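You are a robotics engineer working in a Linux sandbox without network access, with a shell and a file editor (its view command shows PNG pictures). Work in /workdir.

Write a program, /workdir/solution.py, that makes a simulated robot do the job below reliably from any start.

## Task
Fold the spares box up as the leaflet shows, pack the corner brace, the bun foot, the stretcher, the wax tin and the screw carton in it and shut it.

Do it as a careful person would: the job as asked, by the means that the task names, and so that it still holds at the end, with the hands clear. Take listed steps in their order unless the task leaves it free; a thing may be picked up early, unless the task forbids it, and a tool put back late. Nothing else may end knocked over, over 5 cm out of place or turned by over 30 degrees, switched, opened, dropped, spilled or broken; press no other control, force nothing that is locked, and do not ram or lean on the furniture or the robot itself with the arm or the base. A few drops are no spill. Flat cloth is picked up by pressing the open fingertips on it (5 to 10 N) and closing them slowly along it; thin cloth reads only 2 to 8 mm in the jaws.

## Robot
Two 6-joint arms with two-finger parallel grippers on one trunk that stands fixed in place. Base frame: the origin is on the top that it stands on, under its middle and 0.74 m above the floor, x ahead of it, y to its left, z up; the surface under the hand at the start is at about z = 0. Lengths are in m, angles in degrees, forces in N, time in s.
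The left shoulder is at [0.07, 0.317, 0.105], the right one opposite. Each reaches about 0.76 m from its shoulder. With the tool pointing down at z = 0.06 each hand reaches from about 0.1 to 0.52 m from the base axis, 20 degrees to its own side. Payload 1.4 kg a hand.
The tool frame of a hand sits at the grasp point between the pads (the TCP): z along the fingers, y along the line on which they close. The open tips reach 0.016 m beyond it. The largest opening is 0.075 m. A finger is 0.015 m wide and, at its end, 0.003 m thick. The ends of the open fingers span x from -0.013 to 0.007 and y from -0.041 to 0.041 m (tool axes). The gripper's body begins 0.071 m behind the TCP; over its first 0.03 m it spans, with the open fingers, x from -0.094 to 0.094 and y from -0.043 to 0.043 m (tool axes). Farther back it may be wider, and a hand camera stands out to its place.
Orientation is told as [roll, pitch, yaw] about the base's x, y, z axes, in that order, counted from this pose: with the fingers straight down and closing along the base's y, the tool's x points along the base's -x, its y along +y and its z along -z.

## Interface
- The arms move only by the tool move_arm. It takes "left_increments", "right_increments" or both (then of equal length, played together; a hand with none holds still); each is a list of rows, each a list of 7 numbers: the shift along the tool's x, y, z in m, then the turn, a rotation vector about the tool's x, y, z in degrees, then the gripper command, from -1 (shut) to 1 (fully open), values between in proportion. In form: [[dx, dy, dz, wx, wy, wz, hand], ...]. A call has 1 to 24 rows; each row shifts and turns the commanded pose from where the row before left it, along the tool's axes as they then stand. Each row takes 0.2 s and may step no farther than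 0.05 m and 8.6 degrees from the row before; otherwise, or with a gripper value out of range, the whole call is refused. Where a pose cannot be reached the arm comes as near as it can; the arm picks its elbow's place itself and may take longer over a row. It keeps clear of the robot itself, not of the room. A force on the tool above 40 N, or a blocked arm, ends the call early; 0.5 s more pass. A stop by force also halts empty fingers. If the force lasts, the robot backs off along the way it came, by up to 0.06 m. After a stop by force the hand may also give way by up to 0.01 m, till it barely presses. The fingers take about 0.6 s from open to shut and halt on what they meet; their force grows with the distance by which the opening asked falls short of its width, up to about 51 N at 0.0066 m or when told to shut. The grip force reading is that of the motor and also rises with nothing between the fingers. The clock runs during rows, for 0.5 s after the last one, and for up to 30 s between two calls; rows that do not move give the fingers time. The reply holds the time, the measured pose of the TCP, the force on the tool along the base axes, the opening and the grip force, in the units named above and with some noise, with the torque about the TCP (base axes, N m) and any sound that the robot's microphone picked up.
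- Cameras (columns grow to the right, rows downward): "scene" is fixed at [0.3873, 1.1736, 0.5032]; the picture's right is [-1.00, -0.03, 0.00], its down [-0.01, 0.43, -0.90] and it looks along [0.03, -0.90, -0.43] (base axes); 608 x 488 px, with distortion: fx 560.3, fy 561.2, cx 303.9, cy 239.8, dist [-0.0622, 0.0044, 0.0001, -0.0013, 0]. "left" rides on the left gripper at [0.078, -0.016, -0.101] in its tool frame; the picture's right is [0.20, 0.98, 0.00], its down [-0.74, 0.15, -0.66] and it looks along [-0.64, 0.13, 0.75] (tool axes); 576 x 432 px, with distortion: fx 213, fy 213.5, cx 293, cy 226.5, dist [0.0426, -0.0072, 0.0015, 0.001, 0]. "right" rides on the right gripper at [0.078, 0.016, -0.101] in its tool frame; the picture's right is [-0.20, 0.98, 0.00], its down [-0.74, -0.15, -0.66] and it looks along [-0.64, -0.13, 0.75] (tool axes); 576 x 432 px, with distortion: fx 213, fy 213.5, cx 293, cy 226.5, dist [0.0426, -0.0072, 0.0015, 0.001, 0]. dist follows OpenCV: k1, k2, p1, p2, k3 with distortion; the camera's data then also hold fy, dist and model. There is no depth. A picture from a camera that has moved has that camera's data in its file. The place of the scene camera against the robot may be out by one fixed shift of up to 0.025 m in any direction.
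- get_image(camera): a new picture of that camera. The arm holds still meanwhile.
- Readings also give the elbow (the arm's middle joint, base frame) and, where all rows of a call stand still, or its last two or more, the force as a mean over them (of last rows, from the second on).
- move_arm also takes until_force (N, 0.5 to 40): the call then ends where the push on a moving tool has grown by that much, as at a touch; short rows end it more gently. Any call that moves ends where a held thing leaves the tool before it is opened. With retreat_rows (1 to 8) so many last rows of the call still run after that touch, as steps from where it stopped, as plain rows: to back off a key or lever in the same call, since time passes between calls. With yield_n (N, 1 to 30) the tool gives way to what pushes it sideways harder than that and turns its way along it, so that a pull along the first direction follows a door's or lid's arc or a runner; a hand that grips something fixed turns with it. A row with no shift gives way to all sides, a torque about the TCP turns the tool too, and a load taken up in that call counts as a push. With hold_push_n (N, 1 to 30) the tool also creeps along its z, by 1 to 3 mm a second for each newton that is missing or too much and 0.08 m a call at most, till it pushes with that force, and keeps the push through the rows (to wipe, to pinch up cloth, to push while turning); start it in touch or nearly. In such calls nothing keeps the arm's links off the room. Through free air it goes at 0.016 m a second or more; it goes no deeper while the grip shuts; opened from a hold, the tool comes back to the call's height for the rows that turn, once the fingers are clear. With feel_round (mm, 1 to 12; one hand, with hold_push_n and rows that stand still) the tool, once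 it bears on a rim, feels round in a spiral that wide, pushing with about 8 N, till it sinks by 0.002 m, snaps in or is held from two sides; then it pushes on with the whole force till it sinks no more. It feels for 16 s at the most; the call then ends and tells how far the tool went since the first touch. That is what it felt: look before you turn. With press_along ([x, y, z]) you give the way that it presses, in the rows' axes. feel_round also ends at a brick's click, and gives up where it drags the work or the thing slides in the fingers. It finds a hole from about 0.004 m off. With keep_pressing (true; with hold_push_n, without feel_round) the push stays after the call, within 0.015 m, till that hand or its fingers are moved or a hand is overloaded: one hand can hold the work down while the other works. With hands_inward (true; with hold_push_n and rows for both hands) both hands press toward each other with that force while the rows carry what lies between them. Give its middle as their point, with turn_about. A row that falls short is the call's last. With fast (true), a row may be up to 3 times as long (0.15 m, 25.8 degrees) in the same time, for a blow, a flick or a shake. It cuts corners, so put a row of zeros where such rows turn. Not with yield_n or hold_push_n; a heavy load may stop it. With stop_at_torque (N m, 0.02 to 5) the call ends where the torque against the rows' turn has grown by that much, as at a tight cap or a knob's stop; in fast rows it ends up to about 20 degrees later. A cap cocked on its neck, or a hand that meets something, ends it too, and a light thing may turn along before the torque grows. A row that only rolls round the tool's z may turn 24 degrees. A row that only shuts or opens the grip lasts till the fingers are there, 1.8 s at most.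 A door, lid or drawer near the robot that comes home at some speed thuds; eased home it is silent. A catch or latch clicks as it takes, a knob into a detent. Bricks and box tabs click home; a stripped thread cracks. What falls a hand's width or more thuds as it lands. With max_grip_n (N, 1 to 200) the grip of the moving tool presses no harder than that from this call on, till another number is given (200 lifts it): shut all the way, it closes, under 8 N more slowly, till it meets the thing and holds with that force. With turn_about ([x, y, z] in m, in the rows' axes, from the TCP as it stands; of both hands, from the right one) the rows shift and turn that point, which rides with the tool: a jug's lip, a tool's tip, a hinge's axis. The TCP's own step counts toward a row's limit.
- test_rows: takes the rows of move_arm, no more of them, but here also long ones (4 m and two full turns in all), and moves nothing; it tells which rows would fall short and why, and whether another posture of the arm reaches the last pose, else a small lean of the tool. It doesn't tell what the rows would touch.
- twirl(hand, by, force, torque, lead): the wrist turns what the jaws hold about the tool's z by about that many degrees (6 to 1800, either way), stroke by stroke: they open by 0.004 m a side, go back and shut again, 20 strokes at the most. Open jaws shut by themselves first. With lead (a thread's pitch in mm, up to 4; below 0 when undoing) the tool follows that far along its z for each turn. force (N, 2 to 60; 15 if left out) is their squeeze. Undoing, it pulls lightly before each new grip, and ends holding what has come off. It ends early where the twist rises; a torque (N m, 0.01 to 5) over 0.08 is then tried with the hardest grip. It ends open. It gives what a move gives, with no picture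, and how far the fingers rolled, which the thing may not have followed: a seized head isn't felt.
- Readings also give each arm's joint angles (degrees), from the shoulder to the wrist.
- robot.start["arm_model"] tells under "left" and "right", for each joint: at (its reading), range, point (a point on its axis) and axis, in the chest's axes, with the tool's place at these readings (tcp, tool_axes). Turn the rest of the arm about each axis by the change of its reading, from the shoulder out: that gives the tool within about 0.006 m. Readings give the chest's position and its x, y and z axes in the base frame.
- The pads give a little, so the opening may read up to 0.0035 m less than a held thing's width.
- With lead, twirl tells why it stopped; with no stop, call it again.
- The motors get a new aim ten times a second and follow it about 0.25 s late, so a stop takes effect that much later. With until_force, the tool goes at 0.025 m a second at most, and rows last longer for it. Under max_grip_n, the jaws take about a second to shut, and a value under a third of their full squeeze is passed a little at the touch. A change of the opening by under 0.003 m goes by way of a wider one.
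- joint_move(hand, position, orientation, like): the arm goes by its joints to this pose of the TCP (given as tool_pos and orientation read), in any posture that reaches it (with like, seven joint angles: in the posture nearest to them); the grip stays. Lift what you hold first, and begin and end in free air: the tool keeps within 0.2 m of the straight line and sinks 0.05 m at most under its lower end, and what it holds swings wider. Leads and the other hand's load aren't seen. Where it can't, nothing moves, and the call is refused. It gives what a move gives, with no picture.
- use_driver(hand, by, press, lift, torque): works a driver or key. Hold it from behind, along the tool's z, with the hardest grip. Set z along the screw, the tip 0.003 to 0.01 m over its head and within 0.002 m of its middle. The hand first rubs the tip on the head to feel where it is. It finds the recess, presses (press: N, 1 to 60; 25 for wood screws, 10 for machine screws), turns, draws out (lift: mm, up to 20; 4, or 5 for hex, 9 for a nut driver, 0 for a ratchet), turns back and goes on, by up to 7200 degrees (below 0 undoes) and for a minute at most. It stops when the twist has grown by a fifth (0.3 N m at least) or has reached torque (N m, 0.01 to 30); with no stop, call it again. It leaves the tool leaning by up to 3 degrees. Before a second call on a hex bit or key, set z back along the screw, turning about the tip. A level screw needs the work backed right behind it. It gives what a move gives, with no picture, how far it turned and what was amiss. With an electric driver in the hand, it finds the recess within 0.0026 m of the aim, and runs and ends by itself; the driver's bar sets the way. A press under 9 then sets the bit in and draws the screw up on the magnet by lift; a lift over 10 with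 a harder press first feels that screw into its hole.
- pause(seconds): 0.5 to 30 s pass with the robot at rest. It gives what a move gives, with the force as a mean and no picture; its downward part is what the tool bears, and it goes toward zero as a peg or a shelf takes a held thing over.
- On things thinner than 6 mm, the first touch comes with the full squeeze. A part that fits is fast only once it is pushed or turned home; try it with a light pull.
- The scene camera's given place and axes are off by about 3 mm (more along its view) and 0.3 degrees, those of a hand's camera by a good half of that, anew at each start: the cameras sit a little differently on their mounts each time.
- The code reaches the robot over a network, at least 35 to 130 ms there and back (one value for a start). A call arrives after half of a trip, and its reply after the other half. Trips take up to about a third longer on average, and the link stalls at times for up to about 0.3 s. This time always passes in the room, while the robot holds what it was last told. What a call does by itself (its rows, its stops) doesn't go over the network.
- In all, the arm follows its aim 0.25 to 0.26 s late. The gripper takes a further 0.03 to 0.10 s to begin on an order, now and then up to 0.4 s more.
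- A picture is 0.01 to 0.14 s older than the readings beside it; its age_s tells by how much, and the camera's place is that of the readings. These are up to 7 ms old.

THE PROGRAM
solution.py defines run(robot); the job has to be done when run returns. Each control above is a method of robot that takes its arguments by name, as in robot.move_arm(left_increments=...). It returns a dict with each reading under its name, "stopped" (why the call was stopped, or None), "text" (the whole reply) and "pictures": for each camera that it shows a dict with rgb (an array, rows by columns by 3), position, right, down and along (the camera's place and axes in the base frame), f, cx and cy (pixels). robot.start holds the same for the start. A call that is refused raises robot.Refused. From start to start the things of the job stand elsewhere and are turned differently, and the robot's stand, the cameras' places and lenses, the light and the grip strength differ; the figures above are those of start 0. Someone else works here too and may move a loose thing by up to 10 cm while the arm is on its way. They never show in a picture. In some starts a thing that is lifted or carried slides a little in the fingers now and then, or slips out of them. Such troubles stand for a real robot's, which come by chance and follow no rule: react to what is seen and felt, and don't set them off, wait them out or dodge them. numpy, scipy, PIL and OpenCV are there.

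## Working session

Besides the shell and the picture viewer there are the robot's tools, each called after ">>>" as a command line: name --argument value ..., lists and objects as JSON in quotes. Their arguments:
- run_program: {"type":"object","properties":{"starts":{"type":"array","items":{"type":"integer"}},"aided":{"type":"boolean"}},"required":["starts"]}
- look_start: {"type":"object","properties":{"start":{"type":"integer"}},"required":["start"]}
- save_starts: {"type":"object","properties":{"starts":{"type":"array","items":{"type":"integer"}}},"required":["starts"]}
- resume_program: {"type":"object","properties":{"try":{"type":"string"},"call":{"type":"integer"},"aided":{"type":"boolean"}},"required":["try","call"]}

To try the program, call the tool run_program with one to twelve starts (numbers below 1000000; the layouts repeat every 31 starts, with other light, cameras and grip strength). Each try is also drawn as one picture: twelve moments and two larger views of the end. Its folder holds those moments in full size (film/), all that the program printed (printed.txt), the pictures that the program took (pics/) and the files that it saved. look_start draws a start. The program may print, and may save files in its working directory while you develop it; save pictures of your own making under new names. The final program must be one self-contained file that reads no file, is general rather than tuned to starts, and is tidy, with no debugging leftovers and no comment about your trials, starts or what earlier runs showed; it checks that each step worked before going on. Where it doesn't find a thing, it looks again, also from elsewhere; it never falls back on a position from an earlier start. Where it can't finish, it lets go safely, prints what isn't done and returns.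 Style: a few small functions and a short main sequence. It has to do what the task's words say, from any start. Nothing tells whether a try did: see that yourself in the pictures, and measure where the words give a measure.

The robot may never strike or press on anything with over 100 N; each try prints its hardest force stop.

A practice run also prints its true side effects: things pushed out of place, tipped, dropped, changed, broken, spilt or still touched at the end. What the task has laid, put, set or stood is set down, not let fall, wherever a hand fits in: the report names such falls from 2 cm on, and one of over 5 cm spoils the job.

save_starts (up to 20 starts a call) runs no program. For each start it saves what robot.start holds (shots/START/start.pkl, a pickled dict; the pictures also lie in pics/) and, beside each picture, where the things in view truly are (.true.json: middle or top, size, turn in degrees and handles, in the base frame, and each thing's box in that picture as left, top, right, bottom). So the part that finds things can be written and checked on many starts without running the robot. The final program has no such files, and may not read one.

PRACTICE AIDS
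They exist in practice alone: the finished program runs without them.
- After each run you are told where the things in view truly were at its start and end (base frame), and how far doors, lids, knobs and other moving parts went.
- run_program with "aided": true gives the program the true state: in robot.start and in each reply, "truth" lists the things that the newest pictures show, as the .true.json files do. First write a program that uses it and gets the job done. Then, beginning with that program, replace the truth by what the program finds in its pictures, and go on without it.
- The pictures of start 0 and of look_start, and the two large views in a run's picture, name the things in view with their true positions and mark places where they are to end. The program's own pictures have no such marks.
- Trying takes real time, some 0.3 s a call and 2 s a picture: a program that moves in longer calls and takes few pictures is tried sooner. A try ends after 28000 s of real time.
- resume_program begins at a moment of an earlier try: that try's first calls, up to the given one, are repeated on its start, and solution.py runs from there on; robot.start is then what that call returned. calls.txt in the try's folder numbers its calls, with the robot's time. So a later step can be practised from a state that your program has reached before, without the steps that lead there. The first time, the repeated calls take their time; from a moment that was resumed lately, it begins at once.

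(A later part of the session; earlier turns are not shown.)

```bash
cd /workdir; cat src/50_see.py src/55_look.py
```

```text
# ---------------------------------------------------------------- pictures

def ramp(value, low, high):
    return np.clip((value - low) / (high - low), 0, 1)


# How much a pixel has each colour, from how much lighter, redder and yellower than the bench it is.
COLOURS = {"card": lambda light, red, yellow: ramp(red + yellow, 0.08, 0.34) * ramp(np.abs(red - 0.66 * yellow), 0.14, 0.08),
           "wood": lambda light, red, yellow: ramp(red - 0.66 * yellow, 0.04, 0.13) * ramp(red, 0.08, 0.2),
           "yellow": lambda light, red, yellow: ramp(yellow - 1.5 * red, 0.1, 0.3) * ramp(red - 0.09 * yellow, -0.01, 0.02),
           "green": lambda light, red, yellow: ramp(yellow - 1.5 * red, 0.15, 0.45) * ramp(red - 0.09 * yellow, 0.02, -0.01),
           "paper": lambda light, red, yellow: ramp(light, 0.2, 0.45) * ramp(red + yellow, 0.25, 0.15),
           "carton": lambda light, red, yellow: np.maximum(COLOURS["paper"](light + 0.1, red, yellow), ramp(red + yellow, -0.1, -0.3))}


class View:
    """A picture, with its lens, its camera's pose and the part of it that the robot hides."""

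    def __init__(self, picture, camera):
        self.camera, self.dist = camera, np.array(picture.get("dist", np.zeros(5)), float)
        self.lens = np.array([[picture["f"], 0, picture["cx"] - 0.5], [0, picture.get("fy", picture["f"]), picture["cy"] - 0.5], [0, 0, 1]])
        self.pose = shift(*np.multiply(picture["position"], 1000))
        self.pose[:3, :3] = Rotation.from_matrix(np.column_stack([picture[k] for k in ("right", "down", "along")])).as_matrix()
        r, g, b = cv2.split(np.log(cv2.GaussianBlur(np.asarray(picture["rgb"], np.float32), (0, 0), 0.7) + 8))
        self.tones = np.array([g, r - g, g - b])
        self.shown = np.ones(g.shape, np.float32)

    def project(self, points, pose=None):
        """The pixels of points, far outside the picture where the lens can't see them; and pixels to a mm there."""
        pose = self.pose if pose is None else pose
        seen = (points - place(pose)) @ pose[:3, :3]
        depth = np.maximum(seen[..., 2], norm(seen[..., :2], axis=-1) / 4 + 0.1)
        x, y = seen[..., 0] / depth, seen[..., 1] / depth
        k1, k2, p1, p2, k3 = self.dist
        r2 = np.minimum(x * x + y * y, 3.2)
        scale = 1 + r2 * (k1 + r2 * (k2 + r2 * k3))
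        u, v = x * scale + 2 * p1 * x * y + p2 * (r2 + 2 * x * x), y * scale + p1 * (r2 + 2 * y * y) + 2 * p2 * x * y
        return vector(u, v) * self.lens.diagonal()[:2] + self.lens[:2, 2], self.lens[0, 0] / depth

    def on_level(self, pixels, z):
        """The points at height z that these pixels show."""
        x, y = cv2.undistortPoints(np.reshape(pixels, (-1, 1, 2)).astype(float), self.lens, self.dist)[:, 0].T
        rays = vector(x, y, 1) @ self.pose[:3, :3].T
        return place(self.pose) + rays * (z - self.pose[2, 3]) / np.minimum(rays[:, 2:], -1e-3)

    def blot(self, mask, corners):
        """Clear the part of a mask that a convex body covers."""
        hull = cv2.convexHull(self.project(corners)[0].round().astype(np.int32))
        cv2.fillConvexPoly(mask, hull, 0)

    def colour(self, name):
        return COLOURS[name](*self.tones).astype(np.float32)


def sample(image, pixels):
    rows = pixels.reshape(-1, pixels.shape[-2], 2).astype(np.float32)
    return cv2.remap(image, rows, None, cv2.INTER_LINEAR).reshape(pixels.shape[:-1])


class Eyes:
    """Takes pictures, and knows how the cameras sit and how they show the grey of the bench."""

    def __init__(self, robot):
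        self.robot, self.grey, self.given = robot, {}, {}
        for hand in FOOT:
            tool = shift(*np.multiply(robot.start[hand + "_tool_pos"], 1000))
            tool[:3, :3] = Rotation.from_matrix(np.transpose(robot.start["arm_model"][hand]["tool_axes"])).as_matrix()
            self.given[hand] = TCP @ inv(tool) @ View(robot.start["pictures"][hand], hand).pose
        self.mount = dict(self.given)

    def picture(self, job, camera):
        view = View(self.robot.get_image(camera=camera)["pictures"][camera], camera)
        if camera in FOOT:
            q = joints(camera, STAND[camera] @ shift(*-FOOT[camera]) @ view.pose @ inv(self.given[camera]))
            view.joints = q + sag(camera, q)
            view.pose = links(camera, view.joints + job.arms.error[camera])[-1] @ self.mount[camera]
        for hand in FOOT:
            self.hide_arm(view, hand, job.arms.angles(hand), job.arms.width(hand))
        self.balance(view)
        return view

    def hide_arm(self, view, hand, q, width):
        own = len(HAND_BALLS) + 2 if hand == view.camera else 0
        centres = np.vstack([balls(hand, q, width)[own:], apply(STAND[hand], np.outer((30, 90, 150), Z))])
        pixels, scales = view.project(centres)
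        for pixel, radius in zip(pixels.astype(int).tolist(), scales * (np.r_[RADII[own:], 45, 45, 45] + 8)):
            cv2.circle(view.shown, pixel, int(min(radius, 250)), 0, -1)
        if own:
            T = view.pose @ inv(self.mount[hand])
            finger = np.vstack([vector(*grid((8, -8), (-1.5, 5), 2)), vector(*grid((9, -72), (-3, 29), -74))]) + Y * width / 2
            for part in (finger, finger * (1, -1, 1), vector(*grid((9, -96), np.array([1, -1]) * max(52, width / 2 + 30), (-72, -150)))):
                view.blot(view.shown, apply(T, part))

    def balance(self, view):
        """Make the picture's tones relative to the bench's."""
        pixels = view.project(apply(BENCH, vector(*grid(np.arange(0, 360, 12), np.arange(-550, 650, 12), 0))))[0]
        tones = np.array([sample(tone, pixels) for tone in view.tones]).T
        grey = (sample(view.shown, pixels) == 1) & (np.abs(tones[:, 1:].sum(1)) < 0.2) & (tones[:, 0] > 4.2)
        known = self.grey.setdefault(view.camera, [])
        if grey.sum() > 60:
            known.append(np.median(tones[grey], axis=0))
        view.tones -= np.median(known or [(4.7, 0, 0)], axis=0).astype(np.float32)[:, None, None]


def search(score, guesses, reaches, arm):
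    """The best of the guesses (x, y, heading), refined at ever shorter reach, and its score; arm is the thing's radius."""
    random = np.random.default_rng(0)
    for reach in reaches:
        scores = np.concatenate([score(flat(*guesses[k:k + 1000].T), reach) for k in range(0, len(guesses), 1000)])
        best = guesses[np.argsort(-scores)[:8]]
        guesses = np.vstack([best, best.repeat(25, 0) + random.normal(size=(200, 3)) * reach * (0.6, 0.6, 35 / arm)])
    return flat(*best[0]), scores.max()


def guesses_near(T, distance, turn, count=200):
    spread = np.random.default_rng(1).uniform(-1, 1, (count, 3)) * (distance, distance, turn)
    return vector(T[0, 3], T[1, 3], heading(T)) + np.vstack([np.zeros(3), spread])


# ---------------------------------------------------------------- finding the box

def depth_inside(name, points):
    """How far points of the flat blank lie inside a panel's outline."""
    corners = PANELS[name].corners
    inward = np.cross(Z, np.roll(corners, -1, 0) - corners)
    inward /= norm(inward, axis=1)[:, None]
    return (points @ inward.T - dot(corners, inward)).min(-1)


def panel_edges(name):
    """Points on a panel's free edges and on its own crease, the way along them, and which are on the crease."""
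    points, along, side = along_outline(PANELS[name].corners, 6)
    crease = (side == len(PANELS[name].corners) - 1) & (name != "floor")
    joined = np.max([depth_inside(other, points + np.cross(along, Z) * 0.3) for other in PANELS], axis=0) > 0
    return [each[crease | ~joined] for each in (points + Z * CARD / 2, along, crease)]


EDGES = {name: panel_edges(name) for name in PANELS}


def box_edges(angles):
    """Points on the box's edges, points a mm along them and points a mm outside; and which of them make a line."""
    points, sharp = [], []
    shape = np.broadcast(0, *angles.values()).shape
    for name, (on, along, crease) in EDGES.items():
        T = np.broadcast_to(folded(name, angles), shape + (4, 4))
        points.append([apply(T, on + offset) for offset in (0, along, np.cross(along, Z))])
        sharp.append(~crease | (np.broadcast_to(angles.get(name, 0), shape)[..., None] > 40))
    return *np.concatenate(points, axis=-2), np.concatenate(sharp, axis=-1)


def unhidden(points, eye, angles):
    """Which points no panel hides from the eye, all in the box's frame."""
    clear = True
    for name in PANELS:
        T = shift(z=-CARD / 2) @ inv(folded(name, angles))
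        a, b = apply(T, points), apply(T, [eye])
        part = a[..., 2] / (a[..., 2] - b[..., 2] + 1e-9)
        clear = clear & ~((part > 0.02) & (part < 1) & (depth_inside(name, a + (b - a) * part[..., None]) > -1.5))
    return clear


def across(view, on, along, outside, pose=None):
    """Pixels of points on edges, the outward way across the edges in the picture, and pixels to a mm."""
    pixels, scale = view.project(on, pose)
    way = (view.project(along, pose)[0] - pixels)[..., ::-1] * (1, -1)
    way /= norm(way, axis=-1, keepdims=True) + 1e-9
    return pixels, way * np.sign(dot(view.project(outside, pose)[0] - pixels, way))[..., None], scale


def edge_match(view, box, angles, thin=1):
    """A function that tells, for poses of the box, how well each of its edge points shows, and if it should."""
    *points, sharp = box_edges(angles)
    sharp = (sharp & unhidden(points[0], place(inv(box) @ view.pose), angles))[..., ::thin]
    card = view.colour("card")

    def match(boxes, reach):
        pixels, way, scale = across(view, *(apply(boxes, each[..., ::thin, :]) for each in points))
        way = way * np.maximum(reach * scale, 1.3)[..., None]
        (card_in, light_in, shown_in), (card_out, light_out, shown_out) = (
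            [sample(image, side) for image in (card, view.tones[0], view.shown)] for side in (pixels - way, pixels + way))
        shading = card_in * card_out * ramp(np.abs(light_in - light_out), 0.03, 0.3) * (reach < 6)
        shown = sharp * shown_in * shown_out
        return (card_in - card_out + 0.7 * shading) * shown, shown

    return match


def fit_box(views, box, angles, guesses, reaches):
    """The pose of the box, and the share of its edges that show where they should."""
    matches = [edge_match(view, box, angles, 1 + len(guesses) // 2000) for view in views]
    box, _ = search(lambda boxes, reach: sum(match(boxes, reach)[0].sum(-1) for match in matches), guesses, reaches, 170)
    found, shown = np.sum([np.sum(match(box, 3), axis=1) for match in matches], axis=0)
    return box, found / (shown + 10)


def fit_angle(view, box, angles, name):
    """The angle of a crease."""
    trials = np.arange(-4, 125, 0.5)
    match = edge_match(view, box, {**angles, name: trials})
    scores = sum((found - 0.1 * shown).sum(-1) for found, shown in (match(box, 1.5), match(box, 3)))
    return trials[np.argmax(np.convolve(np.pad(scores, 2, "edge"), np.ones(5), "valid"))]


def flat_outline():
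    """Points on the top edge of the flat blank where it borders on the bench, as box_edges gives them."""
    on, along, outside, sharp = box_edges({})
    free = sharp & (np.max([depth_inside(name, on + 7 * (outside - on)) for name in PANELS], axis=0) < -3)
    free &= ~((on[:, 1] > 190) & (np.abs(np.abs(on[:, 0]) - 56) < 20))  # the tabs
    return np.array([on, along, outside])[:, free] + Z * CARD / 2


def find_outline(view, pose, outline, reach):
    """The points of the blank's outline that show within reach pixels of their place, their pixels and the way across."""
    pixels, way, _ = across(view, *outline, pose)
    steps = np.arange(-reach - 2, reach + 2.1, 0.5)
    lines = pixels[:, None] + way[:, None] * steps[:, None]
    profile = sample(view.colour("card") if reach > 4 else view.tones.sum(0), lines)
    drop = profile[:, :-4] - profile[:, 4:]
    peak = np.maximum(drop - 0.7 * drop.max(1, keepdims=True), 0) * (np.abs(np.arange(drop.shape[1]) - drop.argmax(1)[:, None]) < 4)
    offset = peak @ steps[2:-2] / (peak.sum(1) + 1e-9)
    good = (drop.max(1) > 0.12) & (np.abs(offset) < reach) & (sample(view.shown, lines).min(1) == 1)
    return good, (pixels + way * offset[:, None])[good], way[good]


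def calibrate(job, views):
    """Fit the blank's pose and each arm's joint errors, camera mount and stand to the blank's outline."""
    eyes, box, outline = job.eyes, job.scene.box, flat_outline()
    of_arm = [0.5, 0.5, 0.5, 3, 2, 4, 1.5, 1.5, 1.5, 0.15, 0.15, 0.15, 12, 4, 1.5, 0.3, 0.4]
    doubt = np.r_[30, 30, 5, of_arm * 2, np.tile([0.1, 0.05, 0.05, 0.05, 0.05, 0.08], len(views))]
    found = np.zeros(len(doubt))

    def arm(hand, x):
        return motion(FOOT[hand] + x[12:15], (x[15], x[16] - 0.9, 0)), x[:6], eyes.given[hand] @ motion(x[6:9], x[9:12])

    def poses(view, x):
        stand, error, mount = arm(view.camera, x[3:20])
        return stand @ inv(STAND[view.camera]) @ links(view.camera, view.joints + error + x[20:])[-1] @ mount, box @ flat(*x[:3])

    parts = [np.r_[:3, np.arange(3, 20) + 17 * (view.camera == RIGHT), 37 + 6 * k:43 + 6 * k] for k, view in enumerate(views)]
    for reach in (60, 50, 40, 32, 25, 20, 14, 10, 6, 4, 3, 3):
        stiff, misses = np.diag(doubt ** -2.0), []
        pull = stiff @ found
        for view, part in zip(views, parts):
            camera, blank_pose = poses(view, found[part])
            good, pixels, way = find_outline(view, camera, apply(blank_pose, outline), reach)
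            miss = np.array([dot(view.project(apply(B, outline[0, good]), C)[0] - pixels, way)
                             for C, B in (poses(view, x) for x in found[part] + 1e-4 * np.eye(27, 26, -1))])
            slope, weight = (miss[1:] - miss[0]) / 1e-4, 1 / (max(0.45, reach / 8) ** 2 + miss[0] ** 2)
            stiff[np.ix_(part, part)] += slope * weight @ slope.T
            pull[part] += slope * weight @ miss[0]
            misses += [np.median(np.abs(miss[0])) if good.sum() > 20 else reach]
        found -= np.linalg.solve(stiff, pull)
    if np.percentile(misses, 80) > 0.4:
        raise Snag("the blank's outline doesn't fit the pictures")
    for view, part in zip(views, parts):
        view.pose, job.scene.box = poses(view, found[part])
    for hand, x in zip(FOOT, found[3:37].reshape(2, 17)):
        stand, error, eyes.mount[hand] = arm(hand, x)
        job.arms.correct(hand, stand, error)


# ---------------------------------------------------------------- finding the other things

def looks(name):
    """A thing's colour and the corners of the part of it that has that colour."""
    if name == "leaflet":
        return "paper", apply(spin(X, LEAFLET_SLOPE), vector(*grid((-0.5, 0.5), (0, 1), 0)) * LEAFLET)
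    colour, size, _, corners = SOLIDS[name]
    if colour in ("carton", "yellow"):
        corners = corners[corners[:, 2] == size[2]]
    return colour, corners * {"stretcher": (0.85, 0.95, 1), "tape measure": (0.9, 0.9, 1)}.get(name, 1)


def silhouette_match(view, colour, shown, corners, reach):
    """For convex bodies, how much more of a colour lies just inside their outline than outside, and how much shows."""
    pixels, scale = view.project(corners)
    ways = vector(cos(np.arange(0, 360, 15)), sin(np.arange(0, 360, 15)))
    hull = np.take_along_axis(pixels, np.argmax(pixels @ ways.T, axis=1)[..., None], axis=1)
    sides = np.roll(hull, -1, 1) - hull
    length = norm(sides, axis=-1) + 1e-6
    out = sides[..., ::-1] * (1, -1) / length[..., None] * np.maximum(reach * scale.mean(1), 1.2)[:, None, None]
    found = visible = 0
    for part in (0.1, 0.3, 0.5, 0.7, 0.9):
        inner, outer = hull + part * sides - out, hull + part * sides + out
        weight = sample(shown, inner) * sample(shown, outer) * length / length.sum(1, keepdims=True) / 5
        found, visible = found + dot(sample(colour, inner) - sample(colour, outer), weight), visible + weight.sum(1)
    return np.array([found, visible])


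def blob_guesses(view, colour, level):
    """A guess at every heading for each patch of a colour on the bench."""
    _, _, stats, centres = cv2.connectedComponentsWithStats(cv2.morphologyEx(np.uint8(colour > 0.5), cv2.MORPH_CLOSE, np.ones((3, 3))))
    points = view.on_level(centres, level)
    across_bench = apply(inv(BENCH), points)[:, 0]
    area = stats[:, cv2.CC_STAT_AREA] / view.project(points)[1] ** 2
    points = points[(area > 250) & (area < 15000) & (across_bench > -30) & (across_bench < BENCH_DEPTH) & (norm(points, axis=1) < 1150)]
    return [guesses_near(shift(*point), 22, 180, 400) for point in points]


def fit_thing(scene, name, views, guesses=None, reaches=(7, 5, 3, 2, 1.2, 1)):
    """The pose of a thing that fits the pictures best, and how well (0 to 1)."""
    colour_name, corners = looks(name)
    images = []
    for view in views:
        shown = view.shown.copy()
        for other, T in scene.places.items():
            if other != name and looks(other)[0] in ("paper", colour_name):
                view.blot(shown, apply(T, looks(other)[1]))
        images.append((view, view.colour(colour_name), shown))
    if guesses is None:
        guesses = [each for view, colour, shown in images for each in blob_guesses(view, colour * shown, corners[:, 2].mean())]
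        if not guesses:
            return None, 0
        guesses = np.vstack(guesses)[::1 + len(guesses) // 15]

    def score(poses, reach):
        found, visible = sum(silhouette_match(*each, apply(poses, corners), reach) for each in images)
        return found / np.maximum(visible + 0.1, 0.8)

    T, _ = search(score, guesses, reaches, norm(corners[:, :2], axis=1).max())
    return T, score(T[None], max(3, reaches[-1]))[0]


# ---------------------------------------------------------------- looking

SEEN = 0.5


def viewpoints(job, hand, target, distance, spread=1.0):
    """Hand poses with room around them whose camera has a point in plain sight; and how steeply each looks down."""
    turn, lean, tilt, ahead, aside, farther = np.random.default_rng(0).uniform(-1, 1, (6, 700))
    outward = target - FOOT[hand]
    T = spin(Z, atan(outward[1], outward[0]) + 70 * spread * turn) @ spin(X, 25 * spread * lean) @ hand_down(0, 22 + 42 * tilt)
    seen = shift(*place(job.eyes.mount[hand])) @ spin(Y, 7 * ahead - 17) @ spin(X, 10 * aside) @ shift(z=distance * (1 + 0.2 * spread * farther))
    T = shift(*(target - place(T @ seen)).T) @ T
    room = free_room(job, hand, joints(hand, T), 0)
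    T, seen = (each[room > np.clip(room.max() - 15, 18, 30)] for each in (T, seen))
    if not len(T):
        raise Snag("there is nowhere to look from")
    return T, -(T @ seen)[:, 2, 2]


def look_at(job, hand, target, distance=250):
    poses, steep = viewpoints(job, hand, target, distance)
    way = norm(joints(hand, poses) - job.arms.angles(hand), axis=1)
    travel(job, hand, poses[np.argmax(steep - way / 600)], 0)
    return job.eyes.picture(job, hand)


def look_all_round(job, hand, target, count):
    """Pictures of a point from postures as different as can be."""
    poses, steep = viewpoints(job, hand, target, 290, 1.3)
    poses = poses[steep > min(0.6, np.median(steep))]
    q = joints(hand, poses) / (15, 15, 20, 25, 20, 45)
    chosen = [int(np.argmin(norm(joints(hand, poses) - job.arms.angles(hand), axis=1)))]
    while len(chosen) < count:
        chosen.append(int(np.argmax(norm(q[:, None] - q[chosen], axis=-1).min(1))))
    views = []
    while chosen:
        here = chosen.pop(0)
        travel(job, hand, poses[here], 0)
        views.append(job.eyes.picture(job, hand))
        chosen.sort(key=lambda k: norm(q[k] - q[here]))
    return views


def survey(job):
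    """Find the blank and the leaflet, learn the arms' errors from the blank, and find the loose things."""
    scene = job.scene
    overview = job.eyes.picture(job, "scene")
    scene.places["leaflet"], _ = fit_thing(scene, "leaflet", [overview], guesses_near(on_bench((400, 200, -90)), 220, 30, 20000), (16, 12, 8, 5, 4))
    scene.box, _ = fit_box([overview], on_bench(HOME), {}, guesses_near(on_bench(HOME), 200, 90, 9000), (25, 18, 12, 8, 5, 3))
    views = []
    for hand, target in ((LEFT, shift(0, -50)), (RIGHT, shift(0, -190))):
        park(job, OTHER[hand])
        views += look_all_round(job, hand, place(scene.box @ target), 14)
    calibrate(job, views)
    scene.places["leaflet"], _ = fit_thing(scene, "leaflet", views, guesses_near(scene.places["leaflet"], 30, 4), (16, 10, 6, 4, 3))
    for name in ("tape measure", "wax tin", "screw carton", "stretcher", "bun foot", "corner brace"):
        hunt(job, name, views)
    find_spare(job, "tape measure", RIGHT)


def hunt(job, name, views):
    """Find a thing in these pictures, or else look for it all over the bench."""
    spots = [(RIGHT, 380, -200), (RIGHT, 520, -150), (RIGHT, 380, -400), (RIGHT, 230, -150),
             (LEFT, 150, 480), (LEFT, 400, 500), (LEFT, 200, 680), (LEFT, 200, 230), (LEFT, 200, 0)]
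    if SOLIDS[name].colour == "wood":
        spots = spots[4:] + spots[:4]
    while True:
        T, score = fit_thing(job.scene, name, views[::-1][:24])
        if score > SEEN:
            job.scene.places[name] = T
            return
        if not spots:
            raise Snag(f"the {name} is nowhere to be seen")
        hand, *spot = spots.pop(0)
        park(job, OTHER[hand])
        views.append(look_at(job, hand, place(on_bench((*spot, 0))), 300))


def check_spare(job, hand, name):
    """Look whether a spare is still where it was, and just where."""
    T, score = fit_thing(job.scene, name, [job.eyes.picture(job, hand)], guesses_near(job.scene.places[name], 8, 8), (4, 2, 1.2, 1))
    if score < 0.25:
        raise Snag(f"the {name} has moved")


def find_spare(job, name, hand):
    """Take a close look at a spare, wherever it has got to."""
    places = job.scene.places
    for _ in range(3):
        before = places[name]
        view = look_at(job, hand, place(before), 200)
        T, score = fit_thing(job.scene, name, [view], guesses_near(before, 25, 180, 1500))
        if score > SEEN:
            places[name] = T
            return
        hunt(job, name, [view])
    raise Snag(f"the {name} can't be made out")


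def check_box(job, hand):
    scene = job.scene
    box, score = fit_box([job.eyes.picture(job, hand)], scene.box, scene.angles, guesses_near(scene.box, 8, 2), (5, 3, 2, 1, 0.7))
    if score < 0.15:
        raise Snag("the box has moved")
    scene.move_box(box)


def inspect(job, crease=None):
    """Look at the box from above for its pose, and for the angle of a crease."""
    scene = job.scene
    target = folded(crease, scene.angles) @ PANELS[crease].crease if crease else shift(0, -40)
    view = look_at(job, LEFT, place(scene.box @ target) * 0.75 + place(scene.box @ shift(0, -80)) * 0.25, 220 if crease else 300)
    box, score = fit_box([view], scene.box, scene.angles, guesses_near(scene.box, 25, 6), (12, 8, 5, 3, 2, 1))
    if score < 0.3:
        box, score = fit_box([view], scene.box, scene.angles, guesses_near(scene.box, 130, 45, 5000), (25, 18, 12, 8, 5, 3, 2, 1))
    if score < 0.3:
        raise Snag("the box can't be made out")
    scene.move_box(box)
    if crease:
        scene.angles[crease] = fit_angle(view, box, scene.angles, crease)


def look_again(job):
    if job.arms.error[LEFT].any():
        park(job, RIGHT)
        inspect(job)
```

```bash
cd /workdir; cat src/60_stage.py src/70_fold.py
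```

```text
# ---------------------------------------------------------------- bringing the box where a fold can be made
# A plan gives each hand's steps in the box's frame; with two hands, the second one holds still.

HOME = np.array([207, 212, 7])  # the spot on the bench where both hands reach the box
FORWARD = np.array([185, 440, 3])  # where the left hand reaches all of the lid


def hand_down(facing=0, tilt=0):
    """The fingers downward, with the side away from the camera facing that way and tilted up."""
    return spin(Z, facing) @ DOWN @ spin(Y, -tilt)


def on_bench(spots):
    return BENCH @ flat(*np.moveaxis(np.asarray(spots, float), -1, 0))


def spot_of(T):
    T = inv(BENCH) @ T
    return vector(T[0, 3], T[1, 3], heading(T))


def above(hand, step):
    """The step from which a hand comes down on a wall: higher, and leaning toward its arm's foot to stay in reach."""
    out = place(step.pose) - place(inv(on_bench(HOME)) @ shift(*FOOT[hand]))
    pivot = shift(*place(step.pose)) @ spin(Z, atan(out[1], out[0]))
    return Step(shift(z=50) @ pivot @ spin(Y, -8) @ inv(pivot) @ step.pose, step.width)


def plan_room(job, plan, boxes, ignoring=SPARES):
    """The least room that the arms have in a plan, for each of these poses of the box."""
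    found, bulk, aimed = [], [], []
    for hand, steps in plan.items():
        poses, widths, loads = (np.array(column) for column in zip(*steps))
        q = joints(hand, boxes[..., None, :, :] @ poses)
        bent = give(hand, q, loads)
        share = bearable(hand, q, bent)
        read = q + bent * np.minimum(share, 1)[..., None] - job.arms.error[hand]
        bulk.append(balls(hand, q, widths))
        aimed.append(as_read(hand, balls(hand, read, widths)))
        found += [own_room(hand, q - job.arms.error[hand], widths), own_room(hand, read, widths), 35 * share - 20,
                  (norm(place(boxes[..., None, :, :] @ poses) - FOOT[hand], axis=-1) - 8 * norm(loads[:, :3], axis=1)) / 5,
                  job.scene.room(bulk[-1], ["box", "bench", *ignoring])]
    if len(bulk) == 2:
        found += [gap_between(moving, still[..., -1:, :, :]) + spare for (moving, still), spare in ((bulk, 5), (aimed, 0))]
    return np.min([room.min(-1) for room in found], axis=0)


def box_room(scene, boxes):
    """Room around the box at these poses, but for the spares."""
    points = apply(boxes, rim(scene.angles, 30))
    column = np.hypot(norm((points - place(STAND[LEFT]))[..., :2], axis=-1), 8 * np.maximum(12 - points[..., 2], 0)) - 60
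    return np.minimum(scene.distance(points, ["box", *SPARES]), column).min(-1)


def clear_of_walls(angles, steps):
    """Whether a hand keeps off the panels that stand at these angles."""
    edges = rim(angles, 8)
    centres = np.array([apply(step.pose, hand_balls(step.width)) for step in steps])
    return (norm(centres[..., None, :] - edges[edges[:, 2] > 15], axis=-1) > HAND_BALLS[:, 3:4] + CARD).all()


def in_the_way(job, points, wanted):
    scene = job.scene
    return [name for name in SPARES if name in scene.places and not scene.is_packed(name)
            and (to_solid(points, name, scene.places[name]) < wanted).any()]


def stage(job, plan, *choices):
    """Choose a plan's arguments from the choices, moving the box and the spares as far as it needs."""
    options, plans = zip(*((option, steps) for option in product(*choices) if (steps := plan(*option))))
    for tries_left in (2, 1, 0):
        room = np.array([plan_room(job, each, job.scene.box) for each in plans])
        if room.max() > 2 * tries_left:
            break
        carry_box(job, best_spot(job, plans))
    else:
        raise Snag("the hands have no room for it")
    best = np.argmax(np.minimum(room, 15) * [0.6 ** job.tried.count(option) if each > 0 else 1 for option, each in zip(options, room)])
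    job.tried.append(options[best])
    for hand, steps in plans[best].items():
        swept = np.array([balls(hand, joints(hand, step.pose), step.width) for step in moved(job.scene.box, steps)])
        for name in in_the_way(job, swept, RADII + 6):
            set_aside(job, name, swept[swept[..., 2] < 60])
    return options[best]


def box_spots(scene, middle):
    """Spots where the box has room, the nearest to the middle first."""
    away = np.random.default_rng(0).normal(size=(1500, 3)) * np.linspace(0, 1.5, 1500)[:, None] ** 0.5
    spots = middle + away[np.argsort(norm(away * (1, 2, 1), axis=1))] * (30, 80, 9)
    return spots[box_room(scene, on_bench(spots)) > 14]


def best_spot(job, plans):
    """A spot nearby where one of the plans has ample room."""
    spots, room = box_spots(job.scene, spot_of(job.scene.box)), np.zeros(0)
    while len(room) < len(spots) and room.max(initial=0) < max(15 - len(room) / 30, 5):
        boxes = on_bench(spots[len(room):len(room) + 40])
        room = np.r_[room, np.max([plan_room(job, plan, boxes) for plan in plans], axis=0)]
    if room.max(initial=0) <= 0:
        raise Snag("the box has no place where the hands can get at it")
    return spots[np.argmax(np.minimum(room, 14))]


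def act(job, hand, *steps, **options):
    """Make steps that are given in the box's frame."""
    job.arms.move(hand, *moved(job.scene.box, steps), **options)


def approach(job, hand, step):
    """Bring a hand to a step above the box, and look whether the box is still where it was."""
    before = job.scene.box
    travel(job, hand, before @ step.pose, step.width)
    check_box(job, hand)
    if norm(place(before @ step.pose) - place(job.scene.box @ step.pose)) > 12:
        raise Snag("the box has moved")


def wall_grips(angles):
    """Ways to hold the box by a wall that stands: the steps above it and on it."""
    for name, middle in (("front wall", 3), ("right side", 0), ("left side", 0)):
        if angles.get(name, 0) > 65:
            for tilt, along, facing in product((10, -10, 30), (0, -45, 45), (0, 180)):
                T = PANELS[name].crease @ shift(along, -middle, 26) @ hand_down(facing, tilt)
                yield [above(LEFT, Step(T, 50)), Step(T, 50)]


def carry_box(job, spot):
    """Slide the box to a spot on the bench, holding it by a wall."""
    scene, start = job.scene, spot_of(job.scene.box)
    way = route(start, spot, lambda spots: box_room(scene, on_bench(spots)), 14, np.array([25, 50, 8]))
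    boxes = on_bench(way[2::3])
    swept = apply(boxes, rim(scene.angles, 12))
    for name in in_the_way(job, swept, 10):
        gaps = to_solid(swept, name, scene.places[name]).min(-1)
        if gaps.min() < gaps[0] - 1:
            set_aside(job, name, swept.reshape(-1, 3))
    grips = list(wall_grips(scene.angles))
    room = [plan_room(job, {LEFT: steps}, boxes).min() for steps in grips]
    if max(room, default=0) <= 0:
        raise Snag("the box can't be held to move it")
    over, on = grips[np.argmax(np.minimum(room, 20))]
    park(job, RIGHT)
    approach(job, LEFT, over)
    act(job, LEFT, on, pace=12)
    job.arms.set_jaws(LEFT, 0)
    job.arms.move(LEFT, *(Step(box @ on.pose, 0) for box in boxes), pace=12, hold=2)
    scene.move_box(boxes[-1])
    job.arms.set_jaws(LEFT, 45)
    act(job, LEFT, over)
    inspect(job)


def bring_to(job, middle):
    for spot in box_spots(job.scene, middle)[:1]:
        if rows_needed(job.scene.box, on_bench(spot), 12, 3) > 1:
            carry_box(job, spot)


# ---------------------------------------------------------------- folding
# Card springs back by about a third, so each crease is bent well past the angle at which it is to rest.

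CREASE_MOMENT = 420
EARS = ["left front ear", "right front ear", "left back ear", "right back ear"]
PINS = [(30, -245, 125, 25), (30, -245, 100, 25), (50, -262, 135, 35), (50, -262, 100, 35), (-10, -230, 140, 25)]


def height(name):
    return apply(inv(PANELS[name].crease), PANELS[name].corners)[:, 1].max()


def pinch(crease, hand, y, z, lean, width, inner=(0, 0), outer=(0, 0), twist=0, squeeze=0):
    """A step with the inner fingertip at y and z of a crease's frame and the hand leaning inward.

    inner and outer are the forces of the two fingertips along that y and z.
    """
    T = shift(0, y, z) @ spin(X, lean)
    step = exerting(T @ shift(0, width / 2) @ hand, max(width - squeeze, 0), ((0, *inner), place(T)),
                    ((0, *outer), place(T @ shift(0, width))), moment=twist * X)
    return step._replace(pose=crease @ step.pose)


def expect(job, name, angle, least):
    """Look at a crease that should rest at about this angle."""
    job.scene.angles[name] = angle
    inspect(job, name)
    if job.scene.angles[name] < least:
        raise Snag(f"the {name} stands at only {job.scene.angles[name]:.0f} degrees")


def fold_up(job, name, far, least):
    """Raise a flat panel and push it over to the far angle, with one fingertip holding the box down."""
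    now, size = job.scene.angles.get(name, 0), height(name)
    if now >= least:
        return
    over = np.linspace(50, far + 5 * (now > least - 10), 21) if far > 126 else []

    def plan(*grip):
        at = stance(name, *grip)
        steps = [at(-4, 75, -5, size + 10), *(at(-10, -1, lean, size + 10, (-3, -21)) for lean in (-3, 36)),
                 *(pushing(at, angle) for angle in over[::5]), at(-25, 70, 3, 75)]
        return {LEFT: steps} if clear_of_walls({**job.scene.angles, name: 0}, steps) else None

    at = stance(name, *stage(job, plan, (0, -15, 15, -35, 35), (0, 12, -10, 22), (0, 180)))
    park(job, RIGHT)
    if now < 62:
        lever(job, at, size, min(now, 50), min(far - 90, 36))
    else:
        approach(job, LEFT, at(-25, 70, 3, 75))
    act(job, LEFT, at(-25, 10, 3, 75), pace=8)
    if len(over):
        landing = [at(-49, 10, 3, 75), at(-49, 2, 3, 75, (0, -3)), at(-49, -1, 3, 75, (0, -13))]
        act(job, LEFT, *landing, pushing(at, 50), rows=4)
        act(job, LEFT, *(pushing(at, angle) for angle in over), hold=15)
        act(job, LEFT, *(pushing(at, angle, 0.6) for angle in over[::-2]))
        act(job, LEFT, *landing[1::-1], at(-25, 10, 3, 75), rows=3)
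    act(job, LEFT, at(-25, 70, 3, 75))
    expect(job, name, 0.53 * far, least)


def pushing(at, angle, effort=1, lift=0):
    """A step with the inner fingertip on the box and the outer one pushing a panel to an angle."""
    y, z = 49 + 29 * cos(angle) + 2 * sin(angle), 2 + 29 * sin(angle) - 2 * cos(angle)
    press, push = effort * np.interp(angle, (110, 165), (14, 5)), effort ** 4 * np.interp(angle, (80, 100, 170), (0, 8, 17))
    return at(-49, lift - 1, atan(z, y), np.hypot(y, z), (0.5 * push * sin(angle), -press), (-push * sin(angle), push * cos(angle)))


def stance(name, along, tilt, facing):
    crease, hand = PANELS[name].crease @ shift(along), hand_down(facing, tilt)
    return lambda *args, **more: pinch(crease, hand, *args, **more)


def lever(job, at, size, angle, last_lean):
    """Pin a panel's crease with one fingertip and rock its edge up with the other; then pinch it and lean it inward."""
    y, span, width = -10, size + 10, size
    approach(job, LEFT, at(-4, 75, -5, span))
    act(job, LEFT, at(-4, 14, -5, span))
    act(job, LEFT, at(-4, 3, -5, span, outer=(0, -3)), at(-12, 3, -5, span, (-2, 0), (0, -3)), pace=4)
    for press in (20, 18, 15, 13, 13, 13, 13)[int(max(angle, 0) / 9):]:
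        try:
            act(job, LEFT, at(y, 2, -4, span, (0, -press), (0, -2)), rows=3)
            act(job, LEFT, at(y, 2, -4, span, (-3, -press), (0, -2), squeeze=16), rows=4, hold=2, grip=20)
        except Jolted:
            continue
        width = job.arms.width(LEFT)
        if press < 17 and width < size - 12:
            break
        act(job, LEFT, *(at(y, 2, lean, width, (-3, -press - 2), (0, 2), squeeze=14) for lean in np.linspace(3, 36, 6)), hold=11)
        y, span = -3, size + 1
        act(job, LEFT, *(at(y, 2, lean, span + 7, (0, -10)) for lean in (36, *np.linspace(36, -4, 8))), *[at(y, 2, -4, span, (0, -8), (0, -2))] * 3)
    act(job, LEFT, *(at(-3, -1, *key, (0, -12)) for key in np.linspace((0, width), (last_lean, 1), 10)), hold=14, grip=FULL_GRIP)
    job.arms.set_jaws(LEFT, 12)
    act(job, LEFT, at(-3, -1, 3, 50, (0, -10)), at(-8, 10, 3, 60), rows=6)


def bending(angles, name, hand, point, grip, start, far, rest, force):
    """Steps that grip a standing panel at a point of its crease's frame and bend it: the way in, over and back.

    The force, exerted at the crease, keeps the box from turning along.
    """
    crease = folded(PANELS[name].parent, angles) @ PANELS[name].crease
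    now = angles.get(name, 0)

    def at(angle, width=0, ahead=0, effort=0):
        T = crease @ hinge(angle) @ shift(*point) @ spin(X, ahead) @ grip
        return exerting(T, width, (effort * force, place(crease)), moment=effort * CREASE_MOMENT * crease[:3, 0])

    first, last = at(now, 60, max(start - now, 0)), at(rest, 40)
    over = [at(a, effort=min((a - now) / 25, 1)) for a in np.arange(far, max(start, now), -7)[::-1]]
    back = [at(a, effort=(a - rest) / (far - rest)) for a in np.linspace(far, rest, 9)]
    return [above(hand, first), first], over, [*back, last, above(hand, last)]


def bend(job, hand, way_in, over, back):
    approach(job, hand, way_in[0])
    act(job, hand, way_in[1], pace=12)
    if job.arms.set_jaws(hand, 0) < 0.8:
        raise Snag("the fingers missed the card")
    act(job, hand, *over, hold=14)
    act(job, hand, *back[:-2])
    job.arms.set_jaws(hand, back[-1].width)
    act(job, hand, back[-1])


def pinning(x, y, facing, tilt):
    """Steps of the right hand that pin the flat lid to the bench, with the fingers apart so that it can't turn."""
    T = shift(x, y) @ hand_down(facing, tilt)
    return [Step(shift(z=70) @ T, 70), Step(shift(z=12) @ T, 70), Step(T, 70), exerting(T, 70, (-22 * Z, place(T)))]


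def pin(job, steps):
    """Pin the lid, unless the right hand does so there already."""
    if job.arms.step[RIGHT].load.any() and rows_needed(job.arms.step[RIGHT].pose, job.scene.box @ steps[-1].pose, 12, 5) == 1:
        return
    if free_room(job, RIGHT, joints(RIGHT, job.scene.box @ steps[0].pose), 70, ["box"]) < 40:
        park(job, LEFT)
    approach(job, RIGHT, steps[0])
    act(job, RIGHT, steps[1])
    act(job, RIGHT, *steps[2:], rows=5)


def turn_ear(job, name, far, least):
    """Turn an ear inward, with the right hand pinning the lid."""
    now, side = job.scene.angles.get(name, 0), PANELS[name].parent
    if now >= least:
        return
    fold_up(job, side, 162, 70)
    corner = place(PANELS[name].crease) * (0.8, 1, 0)
    up = np.sign(corner[0] * corner[1])

    def parts(pin_at, start, bearing):
        arm = corner - (*pin_at[:2], 0)
        return bending({**job.scene.angles, side: 88}, name, LEFT, (4 * up, 44, CARD / 2), spin(Y, 90 * up) @ hand_down(*bearing),
                       start, far + 4 * (now > 45), 90, up * CREASE_MOMENT * np.cross(arm, Z) / dot(arm, arm))

    def plan(pin_at, *grip):
        way_in, over, back = parts(pin_at, *grip)
        return {LEFT: [*way_in, *over[::-5], back[-1]], RIGHT: pinning(*pin_at)}

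    pin_at, *grip = stage(job, plan, PINS, (0, 25), [(90, 0), (90, -12), (90, 12), (-90, 10), (-90, 0)])
    pin(job, pinning(*pin_at))
    bend(job, LEFT, *parts(pin_at, *grip))
    expect(job, name, 0.62 * (far - 15), least)


def rolling_in():
    """Steps that raise the front wall by the inner wall, roll that in and get the fingers astride of both."""
    def by_outer(y, z, lean, width, force, twist=0, tilt=15):
        return pinch(shift(-55), hand_down(0, tilt), y - width * cos(lean), z - width * sin(lean), lean, width, outer=force, twist=twist)

    def on_wall(front, inner, out):
        top = np.interp(inner, (0, 135, 180), (0, 12, 70))
        return place(folded("inner wall", {"front wall": front, "wall top": top, "inner wall": inner - top}) @ shift(0, 141.8 + out))[1:]

    grip = by_outer(*on_wall(0, 90, 28), 0, 0, (0, 0))
    way_in = [Step(shift(0, 8, 50) @ grip.pose, 70), Step(shift(0, 8) @ grip.pose, 70)]
    lift = [by_outer(*on_wall(0, 90, 28), 0, 0, (-3, 0), 200), by_outer(*on_wall(25, 80, 28), 15, 0, (-7, -4), 300),
            by_outer(*on_wall(60, 50, 28), 20, 0, (-8, -4), 100), by_outer(*on_wall(93, 20, 28), 20, 0, (-8, -4))]
    roll = [by_outer(*on_wall(93, 40, 30), 10, 30, (-3, -3)), by_outer(*on_wall(92, 75, 34), 0, 30, (-2, -8)),
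            by_outer(*on_wall(90, 88, 36), 0, 30, (3, -16)), by_outer(*on_wall(88, 100, 36), 0, 30, (8, -16)),
            by_outer(*on_wall(88, 130, 38), 5, 30, (7, -8)), by_outer(*on_wall(90, 150, 42), 15, 24, (5, -2)),
            by_outer(56, 25, 15, 0, (5, -3), tilt=10)]
    astride = [pinch(shift(-55), hand_down(0, -5), *key, inner=(3, -2))
               for key in ((55, 27, 30, 0), (55, 28, 64, 0), (55, 28, 64, 55), (61, 25, 30, 55), (63, 24, 0, 55), (60, 14, 0, 30))]
    return way_in, lift, roll, astride


def seating(width, tilt, force=0, lift=0):
    """A step astride of the front wall, with the edge of the palm bearing on its top."""
    T = shift(-58, 81, 11.5 + lift) @ hand_down(0, -tilt)
    return exerting(T, width, (-force * Z, place(T @ shift(-94, 0, -89))))


def lock_front(job):
    """Raise the front wall, roll the inner wall over the ears and press its tabs into their slots."""
    if job.locked:
        return
    way_in, lift, roll, astride = rolling_in()

    def plan(pin_at):
        return {LEFT: way_in + lift + roll[::2] + astride + [seating(10, 25, 32), seating(40, 0, lift=65)], RIGHT: pinning(*pin_at)}

    pin(job, pinning(*stage(job, plan, PINS)[0]))
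    approach(job, LEFT, way_in[0])
    act(job, LEFT, way_in[1], pace=12)
    act(job, LEFT, *lift, rows=9, hold=5, grip=FULL_GRIP)
    for step in roll:
        act(job, LEFT, step, rows=7)
    if job.arms.pose(LEFT)[2, 3] > 36:
        raise Snag("the inner wall didn't roll in")
    act(job, LEFT, *astride, rows=7)
    seat_tabs(job)
    act(job, LEFT, seating(10, 18), seating(40, 12), seating(40, 0, lift=65), rows=5)
    park(job, RIGHT)
    job.scene.angles.update({name: 90 for name in ("wall top", "inner wall", "left side", "right side", *EARS[:2])})
    expect(job, "front wall", 90, 85)
    job.locked = True


def seat_tabs(job):
    """Squeeze the two walls together, bear on their top and ease the grip, until both tabs have clicked."""
    job.arms.heard = ""
    for _ in range(4):
        act(job, LEFT, seating(0, 12), rows=7, hold=8)
        act(job, LEFT, seating(10.5, 18), seating(10.5, 25, 5), seating(10.5, 25, 32), rows=7, hold=5)
        for width in (0, 9.5):
            act(job, LEFT, seating(width, 25, 32), hold=10)
        if job.arms.heard.count("click") >= 2:
            return
    raise Snag("the tabs didn't click into their slots")
```

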